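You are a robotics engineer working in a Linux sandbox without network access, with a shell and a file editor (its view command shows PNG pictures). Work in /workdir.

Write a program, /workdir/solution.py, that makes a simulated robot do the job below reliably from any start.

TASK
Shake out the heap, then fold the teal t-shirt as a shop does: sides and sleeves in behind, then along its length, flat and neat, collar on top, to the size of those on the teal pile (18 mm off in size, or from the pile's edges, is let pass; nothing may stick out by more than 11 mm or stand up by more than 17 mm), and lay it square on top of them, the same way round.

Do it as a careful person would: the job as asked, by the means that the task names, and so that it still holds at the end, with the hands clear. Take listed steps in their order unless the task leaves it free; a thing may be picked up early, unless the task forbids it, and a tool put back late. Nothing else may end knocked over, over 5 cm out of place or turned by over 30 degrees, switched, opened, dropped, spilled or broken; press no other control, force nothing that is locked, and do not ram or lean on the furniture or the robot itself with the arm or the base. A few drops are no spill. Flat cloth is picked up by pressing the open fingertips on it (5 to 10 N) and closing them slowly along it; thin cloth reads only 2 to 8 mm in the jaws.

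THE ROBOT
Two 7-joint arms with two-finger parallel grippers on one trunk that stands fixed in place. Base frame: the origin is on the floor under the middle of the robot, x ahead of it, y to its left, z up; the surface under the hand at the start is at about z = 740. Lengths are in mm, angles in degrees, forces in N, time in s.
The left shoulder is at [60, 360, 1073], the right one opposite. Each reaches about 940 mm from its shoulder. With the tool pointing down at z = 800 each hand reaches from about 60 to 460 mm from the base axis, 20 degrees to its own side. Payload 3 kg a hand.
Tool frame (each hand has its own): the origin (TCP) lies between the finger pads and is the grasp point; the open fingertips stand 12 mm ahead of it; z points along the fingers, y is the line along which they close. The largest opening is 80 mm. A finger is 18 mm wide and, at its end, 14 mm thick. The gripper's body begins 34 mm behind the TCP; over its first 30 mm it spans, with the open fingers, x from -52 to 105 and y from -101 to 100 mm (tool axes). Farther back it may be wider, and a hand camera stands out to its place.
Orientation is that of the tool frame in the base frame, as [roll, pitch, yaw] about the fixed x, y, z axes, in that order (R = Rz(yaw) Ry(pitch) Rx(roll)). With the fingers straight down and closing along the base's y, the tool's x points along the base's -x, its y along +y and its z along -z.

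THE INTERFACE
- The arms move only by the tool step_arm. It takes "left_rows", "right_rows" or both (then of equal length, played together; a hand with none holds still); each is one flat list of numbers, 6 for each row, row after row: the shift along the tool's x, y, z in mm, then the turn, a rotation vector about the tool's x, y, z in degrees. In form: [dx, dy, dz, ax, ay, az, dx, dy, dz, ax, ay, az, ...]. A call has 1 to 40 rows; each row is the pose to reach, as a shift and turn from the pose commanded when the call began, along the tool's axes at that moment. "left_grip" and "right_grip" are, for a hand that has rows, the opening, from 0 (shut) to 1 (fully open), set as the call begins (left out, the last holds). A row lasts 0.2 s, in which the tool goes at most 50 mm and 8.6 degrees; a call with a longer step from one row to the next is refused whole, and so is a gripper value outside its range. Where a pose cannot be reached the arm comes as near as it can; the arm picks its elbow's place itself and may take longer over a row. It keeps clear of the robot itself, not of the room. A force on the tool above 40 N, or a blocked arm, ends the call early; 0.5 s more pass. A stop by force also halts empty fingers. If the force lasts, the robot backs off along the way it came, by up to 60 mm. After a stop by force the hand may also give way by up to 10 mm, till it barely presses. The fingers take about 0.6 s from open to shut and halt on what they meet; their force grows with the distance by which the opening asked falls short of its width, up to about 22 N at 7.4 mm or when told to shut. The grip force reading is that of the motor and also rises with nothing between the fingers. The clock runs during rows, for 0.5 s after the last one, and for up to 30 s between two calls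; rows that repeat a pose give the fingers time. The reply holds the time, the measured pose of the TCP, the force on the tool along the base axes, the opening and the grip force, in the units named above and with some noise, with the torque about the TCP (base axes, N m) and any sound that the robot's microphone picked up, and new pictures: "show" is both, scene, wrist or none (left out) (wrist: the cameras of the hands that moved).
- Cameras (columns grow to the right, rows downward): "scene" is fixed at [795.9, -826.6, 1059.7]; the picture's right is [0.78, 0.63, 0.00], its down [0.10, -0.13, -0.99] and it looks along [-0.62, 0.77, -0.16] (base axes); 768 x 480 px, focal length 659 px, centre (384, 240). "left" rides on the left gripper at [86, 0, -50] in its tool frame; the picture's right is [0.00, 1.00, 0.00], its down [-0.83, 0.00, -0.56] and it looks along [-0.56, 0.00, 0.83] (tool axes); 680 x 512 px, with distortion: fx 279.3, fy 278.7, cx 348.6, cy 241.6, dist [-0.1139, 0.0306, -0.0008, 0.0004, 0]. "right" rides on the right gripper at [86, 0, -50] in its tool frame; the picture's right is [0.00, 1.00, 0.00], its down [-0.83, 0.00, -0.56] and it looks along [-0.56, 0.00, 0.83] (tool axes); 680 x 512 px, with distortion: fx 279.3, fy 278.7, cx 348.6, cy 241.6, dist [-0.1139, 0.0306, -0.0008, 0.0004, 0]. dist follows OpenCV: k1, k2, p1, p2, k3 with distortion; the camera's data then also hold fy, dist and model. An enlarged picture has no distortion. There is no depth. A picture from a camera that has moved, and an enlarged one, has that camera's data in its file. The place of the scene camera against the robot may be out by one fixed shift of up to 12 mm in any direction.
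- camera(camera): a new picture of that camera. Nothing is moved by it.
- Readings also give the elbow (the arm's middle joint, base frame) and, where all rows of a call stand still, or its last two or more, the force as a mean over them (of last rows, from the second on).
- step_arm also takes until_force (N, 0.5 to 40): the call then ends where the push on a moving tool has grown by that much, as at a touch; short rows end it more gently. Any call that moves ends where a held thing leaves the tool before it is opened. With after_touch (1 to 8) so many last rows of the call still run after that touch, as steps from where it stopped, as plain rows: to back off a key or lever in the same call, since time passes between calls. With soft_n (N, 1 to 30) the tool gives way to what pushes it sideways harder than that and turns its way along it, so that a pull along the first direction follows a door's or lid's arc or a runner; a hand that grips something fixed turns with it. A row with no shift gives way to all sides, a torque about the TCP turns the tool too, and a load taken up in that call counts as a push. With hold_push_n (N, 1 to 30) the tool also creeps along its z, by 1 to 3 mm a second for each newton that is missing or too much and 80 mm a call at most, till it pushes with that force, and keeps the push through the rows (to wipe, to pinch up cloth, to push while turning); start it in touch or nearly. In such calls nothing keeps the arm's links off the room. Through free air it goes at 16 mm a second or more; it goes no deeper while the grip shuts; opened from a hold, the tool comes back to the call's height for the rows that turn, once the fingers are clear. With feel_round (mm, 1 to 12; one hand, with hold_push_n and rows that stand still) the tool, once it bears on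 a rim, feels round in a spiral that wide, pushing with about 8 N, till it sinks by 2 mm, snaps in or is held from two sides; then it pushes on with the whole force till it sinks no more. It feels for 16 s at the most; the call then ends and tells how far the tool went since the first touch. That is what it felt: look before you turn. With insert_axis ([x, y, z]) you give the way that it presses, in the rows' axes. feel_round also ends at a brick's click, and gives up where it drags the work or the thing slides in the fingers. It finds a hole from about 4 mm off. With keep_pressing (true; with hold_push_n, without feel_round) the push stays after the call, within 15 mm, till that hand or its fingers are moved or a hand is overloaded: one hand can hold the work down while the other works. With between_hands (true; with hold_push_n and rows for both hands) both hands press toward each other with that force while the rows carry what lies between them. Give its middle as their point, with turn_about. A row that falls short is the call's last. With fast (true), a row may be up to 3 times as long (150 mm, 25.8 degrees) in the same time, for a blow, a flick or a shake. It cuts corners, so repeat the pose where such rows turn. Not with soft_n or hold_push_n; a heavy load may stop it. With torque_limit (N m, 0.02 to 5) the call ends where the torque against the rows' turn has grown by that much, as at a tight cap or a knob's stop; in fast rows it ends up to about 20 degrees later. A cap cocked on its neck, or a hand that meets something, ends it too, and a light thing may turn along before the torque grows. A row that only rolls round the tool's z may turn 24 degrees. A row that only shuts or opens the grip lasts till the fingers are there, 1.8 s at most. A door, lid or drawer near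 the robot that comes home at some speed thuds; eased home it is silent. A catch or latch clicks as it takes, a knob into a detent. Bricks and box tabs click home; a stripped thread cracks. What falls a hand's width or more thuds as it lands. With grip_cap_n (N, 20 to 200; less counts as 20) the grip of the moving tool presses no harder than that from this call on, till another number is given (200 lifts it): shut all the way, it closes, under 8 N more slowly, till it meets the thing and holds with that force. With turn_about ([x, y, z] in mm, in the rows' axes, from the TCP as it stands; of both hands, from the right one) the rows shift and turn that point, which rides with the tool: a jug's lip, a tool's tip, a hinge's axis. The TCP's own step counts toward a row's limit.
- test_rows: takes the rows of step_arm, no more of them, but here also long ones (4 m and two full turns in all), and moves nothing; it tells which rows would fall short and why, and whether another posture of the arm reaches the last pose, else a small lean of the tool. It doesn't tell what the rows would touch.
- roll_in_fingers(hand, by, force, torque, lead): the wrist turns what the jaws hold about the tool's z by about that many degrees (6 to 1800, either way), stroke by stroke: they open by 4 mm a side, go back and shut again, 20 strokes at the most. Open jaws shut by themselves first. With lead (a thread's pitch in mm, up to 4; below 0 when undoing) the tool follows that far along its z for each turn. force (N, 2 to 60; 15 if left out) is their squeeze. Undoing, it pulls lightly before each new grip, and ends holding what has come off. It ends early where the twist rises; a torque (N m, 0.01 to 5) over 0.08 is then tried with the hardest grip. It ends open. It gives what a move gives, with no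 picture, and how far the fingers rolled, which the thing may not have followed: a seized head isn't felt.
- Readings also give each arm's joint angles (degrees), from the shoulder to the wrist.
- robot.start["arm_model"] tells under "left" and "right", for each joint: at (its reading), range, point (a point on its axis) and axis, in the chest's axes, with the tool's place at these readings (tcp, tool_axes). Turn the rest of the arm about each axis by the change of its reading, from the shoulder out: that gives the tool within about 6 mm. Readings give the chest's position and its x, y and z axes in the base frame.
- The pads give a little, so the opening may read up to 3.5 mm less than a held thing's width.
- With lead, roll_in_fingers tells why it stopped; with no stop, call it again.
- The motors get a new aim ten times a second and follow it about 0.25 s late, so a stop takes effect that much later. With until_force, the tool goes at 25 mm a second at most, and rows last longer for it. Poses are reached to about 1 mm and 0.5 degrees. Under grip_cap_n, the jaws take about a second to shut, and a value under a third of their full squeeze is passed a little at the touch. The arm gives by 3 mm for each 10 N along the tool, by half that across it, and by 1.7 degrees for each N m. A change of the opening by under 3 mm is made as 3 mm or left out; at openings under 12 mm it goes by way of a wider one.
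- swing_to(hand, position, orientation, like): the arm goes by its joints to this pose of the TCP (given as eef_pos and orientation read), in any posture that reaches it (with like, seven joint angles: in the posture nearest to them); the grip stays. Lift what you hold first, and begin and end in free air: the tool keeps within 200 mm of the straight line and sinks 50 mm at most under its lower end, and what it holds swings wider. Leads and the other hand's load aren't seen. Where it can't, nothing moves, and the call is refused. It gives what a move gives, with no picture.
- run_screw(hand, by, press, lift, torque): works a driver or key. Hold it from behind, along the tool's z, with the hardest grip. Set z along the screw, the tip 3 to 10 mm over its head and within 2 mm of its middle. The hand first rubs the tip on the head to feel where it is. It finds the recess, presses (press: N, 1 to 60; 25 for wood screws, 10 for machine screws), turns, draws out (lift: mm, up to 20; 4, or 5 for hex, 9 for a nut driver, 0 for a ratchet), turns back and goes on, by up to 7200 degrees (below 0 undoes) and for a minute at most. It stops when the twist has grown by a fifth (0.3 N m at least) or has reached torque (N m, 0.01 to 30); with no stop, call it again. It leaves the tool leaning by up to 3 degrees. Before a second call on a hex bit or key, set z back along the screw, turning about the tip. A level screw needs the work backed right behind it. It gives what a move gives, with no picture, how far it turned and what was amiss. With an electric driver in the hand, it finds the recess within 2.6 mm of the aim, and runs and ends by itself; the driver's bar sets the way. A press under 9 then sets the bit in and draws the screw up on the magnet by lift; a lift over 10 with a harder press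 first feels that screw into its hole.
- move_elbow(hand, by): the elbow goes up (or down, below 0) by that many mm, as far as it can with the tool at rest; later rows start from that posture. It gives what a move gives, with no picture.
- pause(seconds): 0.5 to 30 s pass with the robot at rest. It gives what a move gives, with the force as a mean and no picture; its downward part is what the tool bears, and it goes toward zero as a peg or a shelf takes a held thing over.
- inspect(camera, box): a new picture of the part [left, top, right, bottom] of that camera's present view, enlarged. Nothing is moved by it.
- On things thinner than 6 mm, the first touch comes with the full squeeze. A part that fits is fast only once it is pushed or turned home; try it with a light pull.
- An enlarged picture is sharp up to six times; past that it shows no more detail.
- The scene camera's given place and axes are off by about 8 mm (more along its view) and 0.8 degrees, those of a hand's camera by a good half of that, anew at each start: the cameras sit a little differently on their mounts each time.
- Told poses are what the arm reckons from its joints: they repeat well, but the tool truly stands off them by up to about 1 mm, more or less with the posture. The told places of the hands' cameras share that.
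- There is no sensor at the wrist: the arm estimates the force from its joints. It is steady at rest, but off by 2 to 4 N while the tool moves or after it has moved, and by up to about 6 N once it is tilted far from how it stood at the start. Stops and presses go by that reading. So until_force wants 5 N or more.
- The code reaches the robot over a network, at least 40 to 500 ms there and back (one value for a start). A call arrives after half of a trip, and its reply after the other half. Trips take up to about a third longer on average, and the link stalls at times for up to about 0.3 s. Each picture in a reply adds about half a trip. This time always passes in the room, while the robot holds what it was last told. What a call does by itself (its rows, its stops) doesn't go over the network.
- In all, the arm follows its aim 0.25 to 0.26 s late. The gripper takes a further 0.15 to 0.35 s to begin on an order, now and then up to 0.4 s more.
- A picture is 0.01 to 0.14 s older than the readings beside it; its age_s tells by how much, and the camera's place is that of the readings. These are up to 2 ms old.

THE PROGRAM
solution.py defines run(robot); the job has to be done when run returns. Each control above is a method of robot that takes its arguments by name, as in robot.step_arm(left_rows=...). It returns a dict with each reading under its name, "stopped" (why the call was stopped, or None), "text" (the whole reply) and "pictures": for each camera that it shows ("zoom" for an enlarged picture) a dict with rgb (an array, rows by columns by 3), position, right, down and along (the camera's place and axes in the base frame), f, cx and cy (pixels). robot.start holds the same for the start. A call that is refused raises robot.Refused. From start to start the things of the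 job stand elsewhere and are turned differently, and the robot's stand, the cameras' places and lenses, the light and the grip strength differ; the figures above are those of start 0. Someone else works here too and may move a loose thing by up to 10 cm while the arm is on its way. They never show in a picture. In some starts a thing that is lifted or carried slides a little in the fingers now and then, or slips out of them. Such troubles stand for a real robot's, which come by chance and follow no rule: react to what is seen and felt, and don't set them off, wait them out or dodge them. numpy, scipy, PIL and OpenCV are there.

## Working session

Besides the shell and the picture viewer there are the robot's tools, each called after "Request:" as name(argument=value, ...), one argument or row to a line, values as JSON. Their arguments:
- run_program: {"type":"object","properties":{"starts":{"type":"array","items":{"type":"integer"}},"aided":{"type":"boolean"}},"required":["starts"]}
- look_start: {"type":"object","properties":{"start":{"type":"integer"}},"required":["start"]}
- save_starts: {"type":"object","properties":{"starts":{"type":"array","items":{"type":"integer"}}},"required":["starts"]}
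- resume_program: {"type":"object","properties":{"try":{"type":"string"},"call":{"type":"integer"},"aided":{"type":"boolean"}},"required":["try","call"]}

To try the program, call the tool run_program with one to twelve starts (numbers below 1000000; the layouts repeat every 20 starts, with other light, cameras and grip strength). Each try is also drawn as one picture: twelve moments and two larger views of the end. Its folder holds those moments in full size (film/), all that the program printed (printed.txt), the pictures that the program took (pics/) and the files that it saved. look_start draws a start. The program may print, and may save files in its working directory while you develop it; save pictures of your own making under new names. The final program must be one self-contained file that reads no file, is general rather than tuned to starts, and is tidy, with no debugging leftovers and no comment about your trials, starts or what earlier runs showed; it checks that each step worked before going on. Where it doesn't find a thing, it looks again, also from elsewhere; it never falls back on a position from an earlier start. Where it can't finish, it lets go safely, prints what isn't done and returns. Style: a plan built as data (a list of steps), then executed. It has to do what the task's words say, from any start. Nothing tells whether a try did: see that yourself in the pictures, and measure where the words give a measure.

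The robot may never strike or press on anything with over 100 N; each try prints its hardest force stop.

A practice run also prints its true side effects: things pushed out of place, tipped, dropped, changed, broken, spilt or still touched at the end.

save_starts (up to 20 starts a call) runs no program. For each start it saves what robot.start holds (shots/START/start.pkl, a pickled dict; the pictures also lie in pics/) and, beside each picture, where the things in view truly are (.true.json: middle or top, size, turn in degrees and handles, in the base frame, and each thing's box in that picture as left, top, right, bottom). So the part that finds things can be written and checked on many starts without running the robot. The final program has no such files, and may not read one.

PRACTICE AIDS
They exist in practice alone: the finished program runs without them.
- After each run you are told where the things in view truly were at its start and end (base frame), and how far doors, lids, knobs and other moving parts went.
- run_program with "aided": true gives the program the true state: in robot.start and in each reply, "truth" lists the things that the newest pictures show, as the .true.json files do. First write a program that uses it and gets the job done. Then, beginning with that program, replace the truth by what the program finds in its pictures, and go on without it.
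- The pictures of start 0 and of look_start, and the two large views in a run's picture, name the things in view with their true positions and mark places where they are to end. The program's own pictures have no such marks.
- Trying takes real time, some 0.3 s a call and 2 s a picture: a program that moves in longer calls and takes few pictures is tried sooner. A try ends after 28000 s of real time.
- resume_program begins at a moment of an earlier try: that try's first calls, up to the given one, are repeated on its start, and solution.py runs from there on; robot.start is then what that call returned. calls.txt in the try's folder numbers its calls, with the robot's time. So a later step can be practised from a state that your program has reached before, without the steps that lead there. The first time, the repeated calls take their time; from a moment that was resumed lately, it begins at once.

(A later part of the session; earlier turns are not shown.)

```bash
cd /workdir; cat src/f/d_job.py
```

```text
# ------------------------------------------------------------------------------------------------ the job

MID = 25.0                                        # y of the line on which the shirt is laid out
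PILE_TOP, PILE_LENGTH, PILE_WIDTH = 781.0, 244.0, 215.0
FOLD_LINE = ((0, 480), (100, 103))                # from the hem, from the middle line; narrower at the hem, to hide it
ACROSS = {h: -90 * SIDE[h] for h in HANDS}        # yaws with the jaws closing along x
ALONG = {h: 0 for h in HANDS}                     # yaws with the jaws closing along y
PARK = {h: ((630, 480 * SIDE[h], 1030), down(-30 * SIDE[h])) for h in HANDS}
ELSEWHERE = ((500, -450, 1250), (470, -100, 1330), (450, -700, 1200))
SURVEY = ((470, 330, 1300, 0, -17, 0), (520, 480, 1080, -55, 0, 0), (480, 330, 1120, 0, 20, 0),
          (560, 220, 1080, 45, -5, 0), (500, 330, 1100, 0, -5, 25))


def half_width(station):
    return np.interp(station, *FOLD_LINE)


def course(pile, goal):
    """Places of the pile on a smooth way to a goal, along which it only ever slides sideways."""
    aside = (goal.middle - pile.middle) @ left_of(pile.up)
    if abs(aside) < 150:
        goal = pile._replace(middle=pile.middle + aside * left_of(pile.up))
    s, far = np.sign(aside), np.linalg.norm(goal.middle - pile.middle)
    way = CubicHermiteSpline([0, 1], [pile.middle, goal.middle], [1.1 * s * far * left_of(b.up) for b in (pile, goal)])
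    return [pile._replace(middle=way(k), up=-s * left_of(unit(way(k, 1))))
            for k in np.linspace(0, 1, int(far / 15) + 2)]


def nudged(box, along, across, turn):
    """A rectangle shifted and turned in its own axes."""
    angle = heading(box.up)
    return box._replace(middle=box.middle + (along, across) @ frame(angle), up=toward(angle + turn))


def overhang(patch, box):
    """How far cloth reaches beyond each of the four edges of a rectangle."""
    spans = (patch.rim - box.middle) @ frame(heading(box.up)).T
    return np.r_[spans.max(0), -spans.min(0)] - np.tile((box.length / 2, box.width / 2), 2)


def close_to(a, b, mm, deg):
    return np.linalg.norm(a.middle - b.middle) < mm and abs(wrap(heading(a.up) - heading(b.up))) < deg


class Job:
    def __init__(self, robot):
        self.robot, self.arms = robot, Arms(robot)
        self.mounts = {h: np.zeros(6) for h in HANDS}
        self.shirt = self.body = None             # the shirt as last seen, and its measures as it lay open
        self.packet = None                        # the rectangle round the folded shirt
        self.pile = self.home = None              # where the pile stands, and where it belongs while it is away
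        self.pile_height = PILE_TOP - 6           # the height at which the pile's outline shows
        self.arms.note(robot.start)  # dev

    # -------------------------------------------------------------------------------------------- looking

    def see(self, h, z):
        reply = self.robot.camera(camera=h)
        self.arms.note(reply)  # dev
        return patches(remount(reply["pictures"][h], self.mounts[h]), z)

    def seek(self, what, pick, z, where, pitch=-17):
        """Look from one place, then from others, till pick finds something among the pieces of teal cloth."""
        for view in [(where, down(0, pitch))] + [(p, down(0, -17)) for p in ELSEWHERE]:
            self.arms.travel({"right": view, "left": PARK["left"]})
            found = pick(self.see("right", z))
            if found:
                return found
        raise Trouble(f"the {what} is nowhere to be seen")

    def shirt_among(self, found):
        return next((p for p in found if np.linalg.norm(p.middle - self.pile.middle) > 130), None)

    def pile_among(self, found):
        return min(found, key=lambda p: np.linalg.norm(p.middle - self.pile.middle), default=None)

    def look(self, z=TABLE + 4, where=(470, MID, 1330)):
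        self.shirt = self.seek("shirt", self.shirt_among, z, where)
        dump(sys._getframe(1).f_code.co_name.replace("_", ""), self.shirt, truth=self.arms.truth)  # dev
        return self.shirt

    def over_pile(self, pick):
        return self.seek("pile", pick, self.pile_height, at(self.pile.middle + (50, 0), 1100), -25)

    def measure_pile(self):
        self.pile = self.over_pile(lambda found: found and as_pile(self.pile_among(found)))
        log("PILE", self.pile.middle.round(1), round(heading(self.pile.up), 1), self.arms.boxes)  # dev

    def measure_packet(self, middle, up):
        box = self.packet = box_of(self.look(TABLE + 18, at(middle - 60 * up, 1180)), up)
        log("PACKET", box.middle.round(), round(heading(box.up), 1), round(box.length), round(box.width), round(self.shirt.area / box.length / box.width, 2), overhang(self.shirt, box).round().tolist())  # dev
        require(215 < box.length < 262 and 190 < box.width < 228 and self.shirt.shows_print,
                f"the packet measures {box.length:.0f} x {box.width:.0f} mm")

    def check_top(self, slack):
        """The shirt must lie front up on the pile, the same way round, with its edges near the pile's."""
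        top = self.over_pile(self.pile_among)
        box, over = as_pile(top), overhang(top, self.pile._replace(length=PILE_LENGTH, width=PILE_WIDTH))
        dump("laid" if slack else "smooth", top, truth=self.arms.truth)  # dev
        log("OUTLINE", "laid" if slack else "smooth", over.round(1).tolist(), self.arms.boxes)  # dev
        require(box and close_to(box, self.pile, 25, 10), "the shirt does not lie square on the pile")
        require(-17 - slack < over.min() and over.max() < 12 + slack and np.abs(over[:2] + over[2:]).max() < 18 + slack,
                f"the shirt's edges lie {over.round().tolist()} mm outside the pile's")

    # -------------------------------------------------------------------------------------------- handling

    def holding(self, hands):
        require(all(map(self.arms.holds, hands)), "the shirt slipped out")

    def pinch(self, grasps, opening=48.0, follow=None, top=TABLE, above=100):
        """Press the open fingertips on the cloth and shut them. grasps: hand -> (place, orientation).

        follow gives each hand a shift for the time in which it shuts. Tells whether all hands have cloth."""
        A = self.arms
        A.move({h: [(at(q, top + above), R), (at(q, top + 22), R)] for h, (q, R) in grasps.items()}, opening=opening)
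        A.move({h: (None, None) for h in grasps}, hold=4, hold_push_n=6)
        heights = {h: A.pose(h)[0][2] - TABLE for h in grasps}
        bare = [h for h in grasps if heights[h] < 13.6]
        if bare:                                  # a fingertip stands on the table itself
            A.move({h: (at(A.aim[h][0], TABLE + 14.3), None) for h in bare})
        push = {"hold_push_n": 6} if min(heights.values()) > 14.5 else {}
        ends = {h: A.aim[h][0] + at(follow[h] if follow else (0, 0), 0) for h in grasps}
        reply = A.move({h: (q, None) for h, q in ends.items()}, step=4, opening=0, **push)
        if reply["stopped"] or max(map(A.width, grasps)) > 22:
            A.move({h: (at(q, max(A.aim[h][0][2], TABLE + 14.5)), None) for h, q in ends.items()}, hold=3, opening=0)
        return all(map(A.holds, grasps))

    def pinch_edges(self, edges, yaws, depth, **heights):
        """Sweep edges into the jaws with the outer fingers. edges: hand -> (point on the edge, outward direction)."""
        for deep, margin in ((depth, 7.0), (depth + 10, 0.0), (depth + 25, -10.0)):
            opening = deep + margin
            grasps = {h: (q + (margin - opening / 2) * out, closing(out, yaws[h])) for h, (q, out) in edges.items()}
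            if self.pinch(grasps, opening, {h: -out * opening / 2 for h, (_, out) in edges.items()}, **heights):
                return
            log("MISSED edge")  # dev
            self.let_go(edges, 40, 40)
        raise Trouble("the edge did not come into the jaws")

    def pinch_tips(self, shirt, tips, inset=15):
        """Take hold just inside points of the shirt's outline. tips: hand -> point."""
        yaws = ALONG
        if len(tips) == 2:
            yaws = {h: -60 * SIDE[h] - (90 - heading(tips["left"] - tips["right"])) / 2 for h in HANDS}
        outs = {h: shirt.outward(tip) for h, tip in tips.items()}
        for deep in (inset, inset + 25):
            if self.pinch({h: (tips[h] - deep * out, closing(left_of(out), yaws[h])) for h, out in outs.items()}):
                return
            log("MISSED tip")  # dev
            self.let_go(tips, 48)
        raise Trouble("the cloth did not come into the jaws")

    def let_go(self, hands, opening=80, rise=70):
        self.arms.move({h: [(None, None)] * 6 + [self.arms.shifted(h, 0, 0, rise)] for h in hands}, opening=opening)

    def set_down(self, h):
        """Carry the shirt by one hand to a free part of the table and leave it there."""
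        A, y = self.arms, 380 if self.home else 50
        A.travel({other(h): PARK[other(h)]})
        A.move({h: [(at(A.aim[h][0], 1150), None), ((430, y, 1350), down()), ((480, y + 180, 800), down())]})
        self.let_go([h])

    def clear(self):
        """Lay down what the hands still hold, and draw them back."""
        A = self.arms
        A.aim = {h: A.pose(h) for h in HANDS}
        carrying = [h for h in HANDS if A.holds(h) and A.aim[h][0][2] > 860][:1]
        moves = [partial(self.let_go, [h for h in HANDS if h not in carrying], rise=40)]
        moves += [partial(self.set_down, h) for h in carrying]
        moves += [partial(A.travel, {h: PARK[h]}) for h in HANDS]
        for move in moves:
            try:
                move()
            except (Trouble, self.robot.Refused) as trouble:
                print("while drawing back:", trouble)
                log("CLEAR", trouble)  # dev

    def shake(self, hands):
        A = self.arms
        forth, back = (50, 30), (-50, -10)
        swings = ((0, 0), forth, back, back, forth, forth, back, back, (40, 20), (0, 0))
        A.play({h: [(A.aim[h][0] + (dx, 0, dz), A.aim[h][1]) for dx, dz in swings] for h in hands}, fast=True)
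        self.holding(hands)

    def take_tail(self, h, shake=False):
        """Hang the shirt from one hand, draw it out along the table, and take its far end with the other."""
        A, o, s = self.arms, other(h), SIDE[h]
        aside = ((400, -s * 480, 1150), down())
        A.move({o: aside, h: [A.shifted(h, 0, 0, 120), ((430, -s * 50, 1350), down())]})
        if shake:
            self.shake([h])
        A.move({h: [((450, -s * 100, 1260), down()), ((480, s * 380, 790), down())],
                o: [aside, ((480, -s * 150, 1300), down(0, -17))]}, hold=1)
        self.holding([h])
        shirt = self.shirt_among(self.see(o, TABLE + 4))
        require(shirt, "the shirt's far end is not in view")
        dump("tail", shirt, [shirt.farthest(A.pose(h)[0])], A.truth)  # dev
        self.pinch_tips(shirt, {o: shirt.farthest(A.pose(h)[0])}, 12)

    def spread(self, span, hang, end, over_edge=False):
        """Lift the shirt with both hands, stretch it, shake it, and draw it out on the table up to x = end.

        span is a safe distance for the hands, hang how far the shirt reaches below them. With over_edge, its
        free end starts out below the table's near edge, which sweeps it flat."""
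        A = self.arms
        turn = 90 - heading(A.aim["left"][0] - A.aim["right"][0])
        yaws = {h: np.clip(yaw_of(h, *A.aim[h]) + turn, *sorted((50 * SIDE[h], -150 * SIDE[h]))) for h in HANDS}
        z = TABLE + hang + 60

        def both(apart, *way):
            return {h: [((x, MID + SIDE[h] * apart / 2, height), down(yaws[h])) for x, height in way] for h in HANDS}

        A.move({h: [A.shifted(h, 0, 0, 60)] + way for h, way in both(span, (430, z)).items()})
        A.move(both(span + 140, (430, z)), step=5, until_force=5)
        span = A.pose("left")[0][1] - A.pose("right")[0][1] - 14
        A.move(both(span, (430, z)))
        self.shake(HANDS)
        if over_edge:
            way = [(215, z)] * 3 + [(225, z - 110), (330, z - 150), (end - 50, TABLE + 71), (end, TABLE + 44)]
        else:
            start = max(end - hang - 60, 265)
            way = [(start, z)] * 2 + [(start, z - 35), (end - 50, TABLE + 60), (end, TABLE + 22)]
        A.move(both(span, *way), step=40)
        self.let_go(HANDS, 48)

    def spread_by_corners(self, h, shake=False):
        """With the shirt in one hand, work to two far corners of it and spread it by those."""
        self.take_tail(h, shake)
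        self.let_go([h])
        self.take_tail(other(h), shake)
        self.spread(430, 350, 700)

    def spread_by_hem(self, shirt, corners):
        across = unit(corners["left"] - corners["right"])
        up = left_of(across) * np.sign(left_of(across) @ (shirt.middle - corners["left"]))
        edges = {}
        for h, corner in corners.items():
            out = SIDE[h] * across
            edges[h] = (shirt.edge(shirt.edge(corner - 40 * out + 20 * up, out) - 12 * out, -up), -up)
        self.pinch_edges(edges, {h: ACROSS[h] + heading(across) - 90 for h in HANDS}, 17)
        self.spread(260, 490, 745, over_edge=True)

    def slide_pile(self, way, slant):
        """Push the pile along a way with the open right fingers against its side, then measure where it stands."""
        A = self.arms
        s = np.sign((way[-1].middle - way[0].middle) @ left_of(way[0].up))
        reach, z = (11, TABLE + 17.3) if slant else (9, TABLE + 16)

        def beside(pile, gap=0):
            inward = s * left_of(pile.up)
            place = pile.middle - (PILE_WIDTH / 2 + reach + gap) * inward
            return at(place, z), lean(down(90 + heading(pile.up)), inward, slant)

        p, R = beside(way[0], 30)
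        A.move({"right": [(at(p, 900), R), (at(p, 835), R)]}, opening=80)
        require(not A.move({"right": (p, R)}, step=20, until_force=12)["stopped"], "something lies beside the pile")
        stuck = 0
        while A.move({"right": [beside(pile) for pile in way]}, step=17, until_force=15)["stopped"]:
            gain = int(np.argmin([np.linalg.norm(beside(pile)[0] - A.aim["right"][0]) for pile in way]))
            way, stuck = way[gain:], 0 if gain else stuck + 1
            self.pile = way[0]
            A.move({"right": beside(self.pile, 15)})
            require(stuck < 4, "the pile would not slide")
        self.pile = way[-1]
        A.move({"right": beside(self.pile, 25)})
        self.measure_pile()

    def make_room(self):
        """Get the shirt clear of the pile, and the pile back in its place."""
        self.pile_height = PILE_TOP - 6
        for _ in range(3):
            found = self.seek("pile", list, TABLE + 20, ELSEWHERE[1])
            cloth = self.shirt_among(found) or found[0]
            dump("room", cloth, truth=self.arms.truth)  # dev
            if np.linalg.norm(cloth.rim - self.pile.middle, axis=1).min() > 210:
                return self.return_pile()
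            self.arms.travel({"right": PARK["right"]})
            tip = cloth.extreme(toward(60))
            if np.linalg.norm(tip - self.pile.middle) > 240:
                self.pinch_tips(cloth, {"left": tip})
            else:
                require(self.pinch({"left": (self.pile.middle, down())}, top=PILE_TOP + 20), "the shirt won't come off")
            self.set_down("left")
        raise Trouble("the shirt would not come clear of the pile")

    # -------------------------------------------------------------------------------------------- steps

    def calibrate(self):
        shots = [(h, self.robot.start["pictures"][h]) for h in HANDS]
        for x, y, z, yaw, pitch, roll in SURVEY:
            views = {h: ((x, s * y, z), down(s * yaw, pitch, s * roll)) for h, s in SIDE.items()}
            shots += [(h, picture) for h, picture in self.arms.move(views, hold=1, show="wrist")["pictures"].items()]
        self.mounts = mount_errors(shots)

    def find_pile(self):
        self.pile = self.seek("pile", lambda found: next(filter(None, map(as_pile, found)), None),
                              self.pile_height, (500, -500, 1250), -20)
        self.measure_pile()
        choose(self.pile)  # dev

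    def shake_out(self):
        A = self.arms
        heap = self.look(TABLE + 50, (480, -300, 1150))
        A.move({"right": [(at(heap.middle, 950), down()), (at(heap.middle, TABLE + 70), down())]})
        A.move({"right": (None, None)}, opening=0)
        A.move({"right": ((480, -250, 1180), down())})
        self.shake(["right"])
        self.spread_by_corners("right")

    def lay_out(self):
        """Take the shirt by ever better holds till it lies open, face down, its collar toward the robot."""
        if self.home:
            self.make_room()
        hold = None
        for count in range(12):
            shirt = self.look()
            body = self.body = Body(shirt)
            log("STATE", hold or "diagonal", "area", shirt.area, body.info, body.open, "print", shirt.shows_print)  # dev
            if body.open and shirt.shows_print:
                hold, points = "cuff", [body.cuffs["right"]]
            elif body.open and body.sleeves_out and body.length > 462 - 2 * count:
                return
            elif body.open and body.length > 470:
                hold, points = "hem", body.corners.values()
            elif body.square and hold == "hem":
                hold, points = "sleeves", body.cuffs.values()
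            elif hold == "failed" and count % 2:
                hold, points = "tip", [shirt.extreme(toward(180 + 70 * count))]
            else:
                hold, points = next_hold(shirt)
            log("   next", hold, np.round(list(points)).tolist())  # dev
            try:
                self.open_by(hold, list(points))
            except Trouble as trouble:
                print(f"opening the shirt by its {hold}: {trouble}")
                log("TROUBLE", trouble)  # dev
                self.clear()
                hold = "failed"
        raise Trouble("the shirt would not lie flat")

    def open_by(self, hold, points):
        if hold == "hem":
            self.spread_by_hem(self.shirt, by_hand(points))
        elif hold == "sleeves":
            self.pinch_tips(self.shirt, by_hand(points))
            self.spread(380, 410, 725)
        elif hold == "cuff":                      # the hands change sleeves, which turns the shirt over
            self.pinch_tips(self.shirt, {"left": points[0]})
            self.take_tail("left")
            self.spread(430, 350, 700)
        else:
            h = "left" if points[0][1] > 0 else "right"
            self.pinch_tips(self.shirt, {h: points[0]})
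            self.spread_by_corners(h, shake=True)

    def fold_side(self, side, second=False):
        """The hand of that side takes the hem's corner, the other one the cuff."""
        A, shirt, body, near = self.arms, self.shirt, self.body, other(side)
        up, out = body.up, body.out[side]
        along = np.arange(40, body.length - 70, 20.0)

        def excess(cloth, way):
            return vec([(cloth.edge(body.hem + s * up, way) - body.hem) @ way for s in along]) - half_width(along)

        first = np.polyfit(along, excess(shirt, -out), 1) if second else (0, 0)
        lines = {h: body.hem + s * up + (half_width(s) - np.clip(np.polyval(first, s), -9, 9)) * out
                 for h, s in ((side, 15), (near, body.length - 110))}
        corner = shirt.edge(shirt.edge(body.hem + 100 * up + 140 * out, -up) + 14 * up, out)
        cuff = shirt.edge(shirt.extreme(out + 0.2 * up) - 4 * up - 50 * out, out)
        A.move({side: (at(corner, 900), down()), near: ((460, MID + SIDE[near] * 100, 870), down())})
        self.pinch_edges({side: (corner, out), near: (cuff, out)}, ALONG, 15, above=55)

        def arc(h):
            """Not quite a half turn about the fold line. The cuff's hand leans away from the other arm."""
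            p = A.aim[h][0]
            radius = (p[:2] - lines[h]) @ out + 1
            for angle in np.linspace(0, 163, 13)[1:]:
                (c, s), duck = toward(angle), (h == near) * np.interp(angle, (0, 30, 95, 150), (0, 1, 1, 0))
                place = at(p[:2] - radius * (1 - c) * out, p[2] + 0.85 * radius * s + (TABLE + 24 - p[2]) * angle / 180)
                yield place, lean(lean(closing(out, ALONG[h]), out, 25 * duck), (1, 0), 6 * duck)

        A.move({h: list(arc(h)) for h in lines}, step=30)
        self.let_go(HANDS, 50)
        A.move({near: [((490, SIDE[near] * 220, 890), down()), ((620, SIDE[near] * 330, 1030), None)]})
        off = excess(self.look(TABLE + 7), out)
        log("FOLD", side, off.round().tolist(), round(((self.shirt.rim - body.hem) @ out).max()))  # dev
        require(np.abs(off).max() < 17 and ((self.shirt.rim - body.hem) @ out).max() < 122, "the fold is off its line")

    def fold_length(self):
        """Roll the collar's half over the hem's, so low that the sleeves stay where they lie."""
        A, strip = self.arms, self.shirt
        middle, up, length, width = box_of(strip, self.body.up)
        log("STRIP", middle.round(), round(heading(up), 1), round(length), round(width))  # dev
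        log("   widths", [round((strip.edge(middle + k * up, left_of(up)) - strip.edge(middle + k * up, -left_of(up))) @ left_of(up)) for k in range(-210, 211, 35)])  # dev
        require(455 < length < 505 and 190 < width < 225, f"the strip measures {length:.0f} x {width:.0f} mm")
        self.pinch_edges({h: (strip.edge(middle - s * 86 * left_of(up), up), up) for h, s in SIDE.items()}, ACROSS, V["depth"])

        def roll(p):
            travel = -2 * ((p - middle) @ up + 3) * up
            return [(at(p + k * travel, TABLE + z), None) for k, z in ((0.02, 45), (0.1, V["high"]), (0.85, V["high"]), (0.96, 50), (1, 34))]

        A.move({h: roll(A.aim[h][0][:2]) for h in HANDS}, step=30)
        stroke = ((0, 0), (0, 0), (8, 0), (16, 0), (24, 0), (32, 0), (32, 70))
        A.move({h: [A.shifted(h, *(-k * up), z) for k, z in stroke] for h in HANDS}, opening=30)
        self.measure_packet(middle - 120 * up, -up)

    def fetch_pile(self):
        """Slide the pile up to the packet's fold, leaving a gap for the fingers."""
        if self.home:
            self.return_pile()
        self.measure_pile()
        self.home = self.pile
        middle, up, length, _ = self.packet
        goal = self.pile._replace(middle=middle - (length / 2 + 35 + PILE_LENGTH / 2) * up, up=up)
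        self.slide_pile(course(self.pile, nudged(goal, 2, 0, -5)), 0)
        log("COURSE", goal.middle.round(), round(heading(goal.up), 1))  # dev
        require(close_to(self.pile, goal, 18, 12), "the pile did not come up to the shirt")

    def lay_on_pile(self):
        """Lift the packet's fold and draw it over the pile. Its open end trails, which keeps the sides folded in."""
        A, pile, apart, deep = self.arms, self.pile, 79, 26
        self.measure_packet(self.packet.middle, self.packet.up)
        middle, up, _, _ = self.packet
        self.pinch_edges({h: (self.shirt.edge(middle + s * apart * left_of(up), -up), -up) for h, s in SIDE.items()},
                         ACROSS, deep, top=TABLE + 8)

        def over(h, ahead, height):
            place = nudged(pile, deep / 2 - PILE_LENGTH / 2 + 4 + ahead, SIDE[h] * apart, 0).middle
            return at(place, PILE_TOP + height), closing(pile.up, ACROSS[h])

        A.move({h: [A.shifted(h, 0, 0, 70), over(h, 230, 70)] for h in HANDS}, step=30)
        self.holding(HANDS)
        A.move({h: [over(h, 150, 55), over(h, 70, 42), over(h, 0, 28)] for h in HANDS}, step=20, hold=1)
        self.let_go(HANDS, 64)
        self.pile_height = PILE_TOP + 14
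        A.move({h: A.shifted(h, 90, 60 * s, 40) for h, s in SIDE.items()})
        self.check_top(slack=6)

    def pat_flat(self):
        pile, rows = self.pile, []
        R = closing(left_of(pile.up), 0)
        for k, s in enumerate((-100, -70, -40, -10, 20, 50)):
            for t in (29, -29) if k % 2 else (-58, 58):
                q = pile.middle + s * pile.up + t * left_of(pile.up)
                rows += [(at(q, PILE_TOP + z), R) for z in (61, 61, 26, 26, 26, 61, 61)]
        self.arms.move({"right": (rows[0][0] + (0, 0, 30), R)}, opening=44)
        self.arms.move({"right": rows}, step=30)
        # dev{
        dump("pre", self.over_pile(self.pile_among), truth=self.arms.truth)
        rows = []
        for s, t in ((80, 58), (80, -58), (102, -58), (102, 58)):
            q = pile.middle + s * pile.up + t * left_of(pile.up)
            rows += [(at(q, PILE_TOP + z), R) for z in (61, 61, 26, 26, 26, 61, 61)]
        self.arms.move({"right": (rows[0][0] + (0, 0, 30), R)}, opening=44)
        self.arms.move({"right": rows}, step=30)
        # dev}
        self.check_top(slack=0)

    def return_pile(self):
        """Slide the pile back to where it stood; the fingers lean in under the shirt's overhang."""
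        for _ in range(3):
            self.measure_pile()
            if abs((self.home.middle - self.pile.middle) @ left_of(self.pile.up)) > 15:
                self.slide_pile(course(self.pile, nudged(self.home, -6, -3, 3)), 30)
            log("HOME", self.home.middle.round(), round(heading(self.home.up), 1))  # dev
            if close_to(self.pile, self.home, 35, 20):
                self.home = None
                dump("done", self.over_pile(self.pile_among), truth=self.arms.truth)  # dev
                log("OUTLINE done", [], self.arms.boxes)  # dev
                return
        raise Trouble("the pile is not back in its place")


# ------------------------------------------------------------------------------------------------ the plan

Step = namedtuple("Step", "name act redo_from", defaults=[None])
LAY_OUT, RETURN = "lay the shirt out face down", "slide the pile back"
PLAN = [
    Step("calibrate the hand cameras", Job.calibrate),
    Step("find the pile", Job.find_pile),
    Step("shake out the heap", Job.shake_out, LAY_OUT),
    Step(LAY_OUT, Job.lay_out),
    Step("fold one side in", partial(Job.fold_side, side="left"), LAY_OUT),
    Step("fold the other side in", partial(Job.fold_side, side="right", second=True), LAY_OUT),
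    Step("fold the shirt along its length", Job.fold_length, LAY_OUT),
    Step("slide the pile near", Job.fetch_pile),
    Step("lay the shirt on the pile", Job.lay_on_pile, LAY_OUT),
    Step("pat it flat", Job.pat_flat, LAY_OUT),
    Step(RETURN, Job.return_pile),
]
SETBACKS = 6


def attempt(job, name, act):
    try:
        act(job)
        return True
    except (Trouble, job.robot.Refused) as trouble:
        print(f"{name}: {trouble}")
        log("FAILED", name, trouble)  # dev
        job.clear()
        return False


def run(robot):
    """Work through the plan. A step that fails is done again, from the step it names if it names one."""
    job, names = Job(robot), [step.name for step in PLAN]
    k = setbacks = 0
    while k < len(PLAN):
        step = PLAN[k]
        if attempt(job, step.name, step.act):
            k += 1
        elif setbacks < SETBACKS:
            if time.time() - T0 > 2000: break  # dev
            k, setbacks = names.index(step.redo_from or step.name), setbacks + 1
        else:
            break
    for act in (Job.return_pile, Job.make_room):
        if job.home:
            attempt(job, RETURN, act)
    job.clear()
    undone = [name for name in names[k:] if name != RETURN or job.home]
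    print("not done: " + "; ".join(undone) if undone else "the shirt lies folded on the pile")
```

```bash
cd /workdir; cat src/f/a_arms.py; cat src/f/b_vision.py
```

```text
"""Shakes out the teal t-shirt, folds it as a shop does and lays it on the teal pile.

The shirt is opened in the air and laid face down. Both sides are folded in, then the collar is folded over to the hem.
The packet is lifted by its fold and drawn onto the pile. That takes two hands and only the right one reaches the
pile, so the pile is slid up to the packet for it and slid back afterwards.

Lengths are in mm, angles in degrees, places in the base frame. A pose is a pair (place, rotation matrix).
"""
from collections import namedtuple
from functools import lru_cache, partial
from itertools import combinations

import cv2
import numpy as np
from scipy import ndimage as ndi
from scipy.interpolate import CubicHermiteSpline
from scipy.optimize import least_squares
from scipy.spatial.transform import Rotation as Rot

HANDS = ("left", "right")
SIDE = {"left": 1, "right": -1}
SHOULDER = {h: np.array([60.0, 360.0 * SIDE[h]]) for h in HANDS}
TABLE = 740.0
# dev{
import json, sys, time
T0 = time.time()
V = {}


def log(*a):
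    with open("log.txt", "a") as f:
        print(*a, file=f)


def caller():
    f = sys._getframe(1)
    while f.f_code.co_name in ("play", "move", "travel", "report", "swing"):
        f = f.f_back
    return f"{f.f_code.co_name}:{f.f_lineno - f.f_code.co_firstlineno}"
# dev}


class Trouble(Exception):
    """A step did not come out as it should."""


class FellShort(Trouble):
    """A hand did not reach its pose."""


def require(good, complaint):
    if not good:
        raise Trouble(complaint)


# ------------------------------------------------------------------------------------------------ geometry

def vec(*a):
    return np.array(a if len(a) > 1 else a[0], float)


def at(xy, z):
    return vec(xy[0], xy[1], z)


def unit(v):
    return vec(v) / np.linalg.norm(v)


def left_of(u):
    return vec(-u[1], u[0])


def toward(deg):
    return vec(np.cos(np.radians(deg)), np.sin(np.radians(deg)))


def heading(v):
    return float(np.degrees(np.arctan2(v[1], v[0])))


def wrap(deg, centre=0.0, period=360.0):
    return (deg - centre + period / 2) % period - period / 2 + centre


def rot(axis, deg):
    return Rot.from_rotvec(np.radians(deg) * unit(axis)).as_matrix()


def down(yaw=0.0, pitch=0.0, roll=0.0):
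    """The tool's orientation with the fingers down; at a yaw of 0 they close along y."""
    return rot((0, 0, 1), yaw) @ rot((0, 1, 0), -pitch) @ rot((1, 0, 0), roll) @ np.diag([-1.0, 1.0, -1.0])


def closing(direction, near):
    """Fingers down and closing along a direction, at the yaw nearest to the given one."""
    return down(wrap(heading(direction) - 90, near, 180))


def lean(R, direction, deg):
    """Lean the fingertips toward a level direction."""
    return rot(np.cross(at(direction, 0), (0, 0, 1)), deg) @ R


def yaw_of(h, p, R):
    """The yaw of a pose, counted within half a turn of the middle of the wrist's range."""
    axis = np.cross(R[:, 2], (0, 0, -1))
    if np.linalg.norm(axis) > 1e-6:
        R = rot(axis, np.degrees(np.arccos(np.clip(-R[2, 2], -1, 1)))) @ R
    return wrap(heading(-R[:, 0]), heading(vec(p)[:2] - SHOULDER[h]) - 45 * SIDE[h])


def other(h):
    return "left" if h == "right" else "right"


def by_hand(points):
    return dict(zip(HANDS, sorted(points, key=lambda q: -q[1])))


# ------------------------------------------------------------------------------------------------ arms

class Arms:
    """Moves the hands through poses that are given in the base frame."""

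    def __init__(self, robot):
        self.robot = robot
        self.last = robot.start
        self.aim = {h: self.pose(h) for h in HANDS}
        self.shut = {h: False for h in HANDS}
        self.truth = self.boxes = None  # dev
        self.n = 0  # dev

    def pose(self, h):
        turn = Rot.from_euler("xyz", self.last[h + "_orientation"], degrees=True)
        return vec(self.last[h + "_eef_pos"]), turn.as_matrix()

    def width(self, h):
        return self.last[h + "_gripper_width"]

    def holds(self, h):
        return self.shut[h] and self.width(h) > 0.5

    def shifted(self, h, *shift):
        return self.aim[h][0] + shift, None

    def path(self, goals, step=45.0, turn=8.0, hold=0):
        """Cut straight ways through each hand's poses into rows. None stands for a place or turn that stays."""
        goals = {h: g if isinstance(g, list) else [g] for h, g in goals.items()}
        paths = {h: [self.aim[h]] for h in goals}
        for k in range(max(map(len, goals.values()))):
            legs, n = {}, 1
            for h, poses in goals.items():
                (p0, R0), (p, R) = paths[h][-1], poses[min(k, len(poses) - 1)]
                ends = [(p0, R0), (p0 if p is None else vec(p), R0 if R is None else R)]
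                yaws = [yaw_of(h, *end) for end in ends]
                tilts = [Rot.from_matrix(end[1] @ down(y).T).as_rotvec() for end, y in zip(ends, yaws)]
                angle = np.hypot(yaws[1] - yaws[0], np.degrees(np.linalg.norm(tilts[1] - tilts[0])))
                angle *= 1 + 0.25 * min(1.0, max(map(np.linalg.norm, tilts)))
                n = max(n, int(np.ceil(max(np.linalg.norm(ends[1][0] - p0) / step, angle / turn))))
                legs[h] = [np.r_[end[0], tilt, y] for end, tilt, y in zip(ends, tilts, yaws)]
            for h, (a, b) in legs.items():
                paths[h] += [(x[:3], Rot.from_rotvec(x[3:6]).as_matrix() @ down(x[6]))
                             for x in np.linspace(a, b, n + 1)[1:]]
        return {h: poses[1:] + poses[-1:] * hold for h, poses in paths.items()}

    def rows(self, h, poses):
        p0, R0 = self.aim[h]
        rows = [np.r_[R0.T @ (p - p0), Rot.from_matrix(R0.T @ R).as_rotvec(degrees=True)] for p, R in poses]
        return np.round(rows, 2).ravel().tolist()

    def settle(self, h, goal, undisturbed):
        """Reckon the pose that the arm now aims at, from the pose asked and the pose read."""
        p, R = self.pose(h)
        force = vec(self.last[h + "_force"])
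        if np.linalg.norm(force) > 4:
            p -= 0.2 * force
        turn = Rot.from_matrix(goal[1].T @ R).as_rotvec()
        if np.linalg.norm(turn) < np.radians(2):
            R = goal[1] @ Rot.from_rotvec(0.25 * turn).as_matrix()
            if undisturbed and np.linalg.norm(p - goal[0]) < 5:
                p = goal[0] + 0.6 * (p - goal[0])
        self.aim[h] = (p, R)

    def play(self, paths, opening=None, tries=3, **options):
        """Run rows, with the jaws at an opening in mm. A stop is trouble unless the rows are meant to touch."""
        pressing = "hold_push_n" in options
        n = len(next(iter(paths.values())))
        size = int(np.ceil(n / np.ceil(n / 40)))
        for i in range(0, n, size):
            part = {h: poses[i:i + size] for h, poses in paths.items()}
            args = {h + "_rows": self.rows(h, poses) for h, poses in part.items()}
            if opening is not None:
                args.update({h + "_grip": opening / 80 for h in part})
                self.shut.update({h: opening == 0 for h in part})
            self.last = self.robot.step_arm(**args, **options)
            stopped = self.last["stopped"]
            self.report(part, tries)  # dev
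            for h, poses in part.items():
                self.settle(h, poses[-1], not stopped and not pressing)
            if stopped and (pressing or "until_force" in options):
                break
            if stopped:
                raise Trouble(stopped)
            off = np.max([[np.linalg.norm(p - self.pose(h)[0]) for p, _ in part[h]] for h in part], axis=0)
            if off[-1] > 15 and not pressing:
                if not tries:
                    raise FellShort("a hand did not get there")
                k = min(i + int(off.argmin()) + 1, n - 1)
                return self.play(self.path({h: poses[k:] for h, poses in paths.items()}), opening, tries - 1, **options)
        return self.last

    def move(self, goals, step=45.0, turn=8.0, hold=0, **options):
        return self.play(self.path(goals, step, turn, hold), **options)

    def swing(self, h, p, R):
        """Go to a pose by the joints, ending with the elbow upright."""
        swivel = -SIDE[h] * heading(vec(p)[:2] - SHOULDER[h])
        upright = [swivel, 0, 0, 110, 0, 70, swivel + SIDE[h] * yaw_of(h, p, R)]
        try:
            self.last = self.robot.swing_to(hand=h, position=vec(p).tolist(), like=upright,
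                                            orientation=Rot.from_matrix(R).as_euler("xyz", degrees=True).tolist())
        except self.robot.Refused:
            log("SWING refused", h)  # dev
            return
        self.report({h: [(vec(p), R)]}, 3, "SWING")  # dev
        self.aim[h] = self.pose(h)

    def travel(self, goals, twist=25, opening=80):
        """Bring empty hands to poses in free air, with the elbows no further aside than by this twist."""
        try:
            self.move({h: [(at(self.aim[h][0], max(self.aim[h][0][2], min(900, p[2]))), None), (p, R)]
                       for h, (p, R) in goals.items()}, hold=1, opening=opening, tries=1)
        except FellShort:
            for h, goal in goals.items():
                self.swing(h, *goal)
        for h, goal in goals.items():
            for _ in range(2):
                if abs(self.last[h + "_joint angles"][2]) > twist:
                    self.swing(h, *goal)
    # dev{

    def note(self, r):
        self.n += 1
        for t in (r.get("truth") or []):
            if t.get("name") == "teal t-shirt":
                self.truth = t
        boxes = [(t["centre"], t["yaw"] + 90, t["tilt"]) for t in (r.get("truth") or []) if t.get("name", "").startswith("folded")]
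        if boxes:
            self.boxes = boxes

    def report(self, part, tries, extra=""):
        r = self.last
        self.note(r)
        s = f"#{self.n} {caller()} {extra}{'SHORT' * (tries in (0, 2))} t={r['time']:.1f} wall={time.time() - T0:.0f} stop={r['stopped']}"
        for h in part:
            goal = part[h][-1]
            p, R = self.pose(h)
            s += (f"\n   {h[0]} p={r[h + '_eef_pos']} err={np.linalg.norm(p - goal[0]):.1f}/{np.degrees(Rot.from_matrix(R.T @ goal[1]).magnitude()):.1f} F={r[h + '_force']} w={r[h + '_gripper_width']} q={[round(x) for x in r[h + '_joint angles']]}")
        log(s, *[l for l in r["text"].split("\n") if not l.startswith(("time", "left", "right", "chest", "stopped", "stops"))])
    # dev}


# ------------------------------------------------------------------------------------------------ hand cameras

def axes_of(picture):
    return np.column_stack([picture["right"], picture["down"], picture["along"]])


def remount(picture, error):
    """The picture with its camera shifted and turned in the camera's own axes."""
    R = axes_of(picture)
    right, below, along = (R @ Rot.from_rotvec(error[3:], degrees=True).as_matrix()).T
    return dict(picture, position=picture["position"] + R @ error[:3], right=right, down=below, along=along)


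def lens_of(picture):
    K = vec((picture["f"], 0, picture["cx"]), (0, picture.get("fy", picture["f"]), picture["cy"]), (0, 0, 1))
    return K, vec(picture.get("dist", np.zeros(5)))


def sight_lines(picture, pixels):
    flat = cv2.undistortPointsIter(np.float64(pixels).reshape(-1, 1, 2), *lens_of(picture), None, None,
                                   (cv2.TERM_CRITERIA_COUNT, 20, 0))
    rays = np.column_stack([flat.reshape(-1, 2), np.ones(len(flat))])
    return rays / np.linalg.norm(rays, axis=1, keepdims=True)


def mount_errors(shots):
    """How each hand camera sits on its mount, from sight lines that must meet. shots: pairs (hand, picture)."""
    sift = cv2.SIFT_create(1200, contrastThreshold=0.02, enable_precise_upscale=True)
    marks = {}
    for i, (_, picture) in enumerate(shots):
        keys, looks = sift.detectAndCompute(cv2.cvtColor(picture["rgb"], cv2.COLOR_RGB2GRAY), None)
        if len(keys) >= 8:
            marks[i] = (sight_lines(picture, [k.pt for k in keys]), looks)
    pairs = []
    for i, j in combinations(marks, 2):
        matches = cv2.BFMatcher().knnMatch(marks[i][1], marks[j][1], k=2)
        good = [m for m, n in matches if m.distance < 0.75 * n.distance]
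        if len(good) >= 8:
            pairs.append((i, j, marks[i][0][[m.queryIdx for m in good]], marks[j][0][[m.trainIdx for m in good]]))

    def cameras(x):
        errors = x.reshape(-1, 6)
        return [remount(picture, errors[HANDS.index(h)] + own) for (h, picture), own in zip(shots, errors[2:])]

    def misses(cams, i, j, a, b):
        a, b = a @ axes_of(cams[i]).T, b @ axes_of(cams[j]).T
        base, normal = cams[j]["position"] - cams[i]["position"], np.cross(a, b)
        sine = np.linalg.norm(normal, axis=1) + 1e-9
        da, db = (np.sum(np.cross(base, ray) * normal, 1) / sine ** 2 for ray in (b, a))
        usable = (sine > 0.1) & (np.minimum(da, db) > 200) & (np.maximum(da, db) < 1500)
        return np.degrees(normal @ base / sine / np.hypot(da, db)), usable

    def cost(x, kept):
        cams = cameras(x)
        return np.concatenate([x / spread] + [misses(cams, *pair)[0] / 0.08 for pair in kept])

    spread = np.r_[np.tile([3, 3, 7, 0.3, 0.3, 0.3], 2), np.tile(np.repeat([0.6, 0.08], 3), len(shots))]
    x = np.zeros(len(spread))
    for gate in (2.0, 0.5, 0.3):
        cams, kept = cameras(x), []
        for i, j, a, b in pairs:
            miss, usable = misses(cams, i, j, a, b)
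            good = np.flatnonzero(usable & (np.abs(miss) < gate))
            if len(good) >= 5:
                good = good[::1 + len(good) // 60]
                kept.append((i, j, a[good], b[good]))
        require(len(kept) >= 5, "the pictures have too little in common")
        x = least_squares(cost, x, args=(kept,), loss="soft_l1", x_scale=spread, ftol=1e-4).x
    log("calibration", len(kept), sum(len(k[2]) for k in kept), x[:12].round(2).tolist())  # dev
    return dict(zip(HANDS, x.reshape(-1, 6)))


# ------------------------------------------------------------------------------------------------ seeing cloth

MAP_CORNER, MAP_CELLS, CELL = vec(950, 700), (400, 900), 2.0


def to_xy(cells):
    return MAP_CORNER - CELL * np.asarray(cells, float)


def to_cells(xy):
    return np.moveaxis((MAP_CORNER - xy) / CELL, -1, 0)


def plan_view(picture, z):
    """The table as it looks from straight above, true for things at height z."""
    xy = to_xy(np.moveaxis(np.indices(MAP_CELLS), 0, -1))
    local = (np.dstack([xy, np.full(MAP_CELLS, z)]) - picture["position"]) @ axes_of(picture)
    x, y = local[..., 0] / local[..., 2], local[..., 1] / local[..., 2]
    K, (k1, k2, p1, p2, k3) = lens_of(picture)
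    r2 = x * x + y * y
    gain = 1 + k1 * r2 + k2 * r2 ** 2 + k3 * r2 ** 3
    u = K[0, 0] * (x * gain + 2 * p1 * x * y + p2 * (r2 + 2 * x * x)) + K[0, 2]
    v = K[1, 1] * (y * gain + 2 * p2 * x * y + p1 * (r2 + 2 * y * y)) + K[1, 2]
    u = np.where((local[..., 2] > 0) & (r2 < 3.5), u, -1e4)
    return cv2.remap(picture["rgb"], u.astype("f4"), v.astype("f4"), cv2.INTER_LINEAR)


class Patch:
    """A piece of teal cloth as it shows from above. The print on a shirt's front has its pink part uppermost."""

    def __init__(self, mask, teal, pink):
        self.mask = mask
        self.points = to_xy(np.argwhere(mask))
        rim = max(cv2.findContours(mask.astype("u1"), cv2.RETR_EXTERNAL, cv2.CHAIN_APPROX_NONE)[0], key=len)
        self.rim = to_xy(rim[:, 0, ::-1])
        self.middle = self.points.mean(0)
        self.area = len(self.points) * CELL ** 2
        self.pink = to_xy(np.argwhere(mask & pink))
        self.print = to_xy(np.argwhere(mask & ~teal))
        self.shows_print = len(self.pink) * CELL ** 2 > 250 and len(self.print) > 0

    def covers(self, xy):
        return ndi.map_coordinates(self.mask.astype("f4"), to_cells(xy), order=1) > 0.5

    def edge(self, start, direction, limit=400):
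        """The last point of the cloth on a ray."""
        ray = start + np.arange(0, limit, 0.5)[:, None] * direction
        on = np.flatnonzero(self.covers(ray))
        return ray[on[-1]] if len(on) else start

    def extreme(self, direction):
        return self.rim[np.argmax(self.rim @ direction)]

    def farthest(self, origin):
        return self.rim[np.argmax(np.linalg.norm(self.rim - origin[:2], axis=1))]

    def outward(self, tip):
        distance = np.linalg.norm(self.points - tip, axis=1)
        return unit(tip - self.points[distance < distance.min() + 45].mean(0))


def patches(picture, z):
    """The pieces of teal cloth in a picture, the largest first."""
    image = plan_view(picture, z)
    Patch.image = image  # dev
    r, g, b = np.moveaxis(cv2.GaussianBlur(image.astype("f4"), (0, 0), 0.7), -1, 0)
    teal = ndi.binary_opening((g - r > 0.11 * (g + r) + 2) & (g > 0.85 * b))
    if not teal.any():
        return []
    pink = (r - g > 0.06 * (r + g)) & (b > 0.86 * g) & (r > 1.5 * np.median(r[teal]) + 30)
    pink = ndi.binary_opening(pink, iterations=2)
    pink = ndi.binary_propagation(pink & ndi.binary_dilation(teal, iterations=4), mask=pink)
    pink &= ndi.binary_dilation(teal, iterations=18)
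    whole = teal | (ndi.binary_dilation(pink, iterations=2) & ndi.binary_closing(teal | pink, iterations=3))
    labels, _ = ndi.label(ndi.binary_fill_holes(whole))
    sizes = np.bincount(labels.ravel(), teal.ravel())[1:] * CELL ** 2
    return [Patch(labels == 1 + k, teal, pink) for k in np.argsort(-sizes) if sizes[k] > 8000]


Box = namedtuple("Box", "middle up length width")


def box_of(patch, up):
    """The rectangle round a folded shirt that lies about along this direction."""
    up = unit(up)
    for _ in range(3):
        s, t = patch.points @ up, patch.points @ left_of(up)
        stations = np.linspace(s.min() + 25, s.max() - 45, 12)
        slices = [t[np.abs(s - k) < 4] for k in stations]
        slope = np.polyfit(stations, [(across.min() + across.max()) / 2 for across in slices], 1)[0]
        up = unit(up + slope * left_of(up))
    s, t = np.percentile(patch.points @ up, [0.5, 99.8]), np.percentile(patch.points @ left_of(up), [0.7, 99.3])
    return Box(s.mean() * up + t.mean() * left_of(up), up, np.ptp(s) + 3, np.ptp(t) + 3)


def as_pile(patch):
    """The rectangle round a folded shirt with its front up, pointing to the collar; None for any other cloth."""
    if patch.shows_print and patch.area > 35000:
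        box = box_of(patch, patch.pink.mean(0) - patch.print.mean(0))
        log("   as_pile", box.middle.round(1), round(heading(box.up), 1), round(box.length), round(box.width), round(patch.area / box.length / box.width, 2))  # dev
        if 210 < box.length < 275 and 185 < box.width < 250 and patch.area > 0.86 * box.length * box.width:
            return box
    return None
# dev{


NSAVE = [0]


def dump(name, patch, pts=(), truth=None):
    px = lambda q: tuple(int(round(x)) for x in to_cells(vec(q)[:2])[::-1])
    im = patch.image.copy()
    cv2.imwrite(f"raw{NSAVE[0]:02d}_{name}.png", im[..., ::-1])
    cv2.drawContours(im, cv2.findContours(patch.mask.astype("u1"), cv2.RETR_EXTERNAL, cv2.CHAIN_APPROX_NONE)[0], -1, (255, 255, 0), 1)
    for q in pts:
        cv2.circle(im, px(q), 3, (255, 0, 0), -1)
    if truth:
        for q, s in zip(truth["own_corners"] + [truth["neck"]], ("H1", "H2", "S1", "S2", "N")):
            cv2.drawMarker(im, px(q), (255, 255, 255), 0, 5)
            cv2.putText(im, s, tuple(int(x) + 4 for x in px(q)), 0, 0.4, (255, 255, 255))
        json.dump(truth, open(f"dbg{NSAVE[0]:02d}_{name}.json", "w"))
    cv2.imwrite(f"dbg{NSAVE[0]:02d}_{name}.png", im[..., ::-1])
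    NSAVE[0] += 1
# dev}
```

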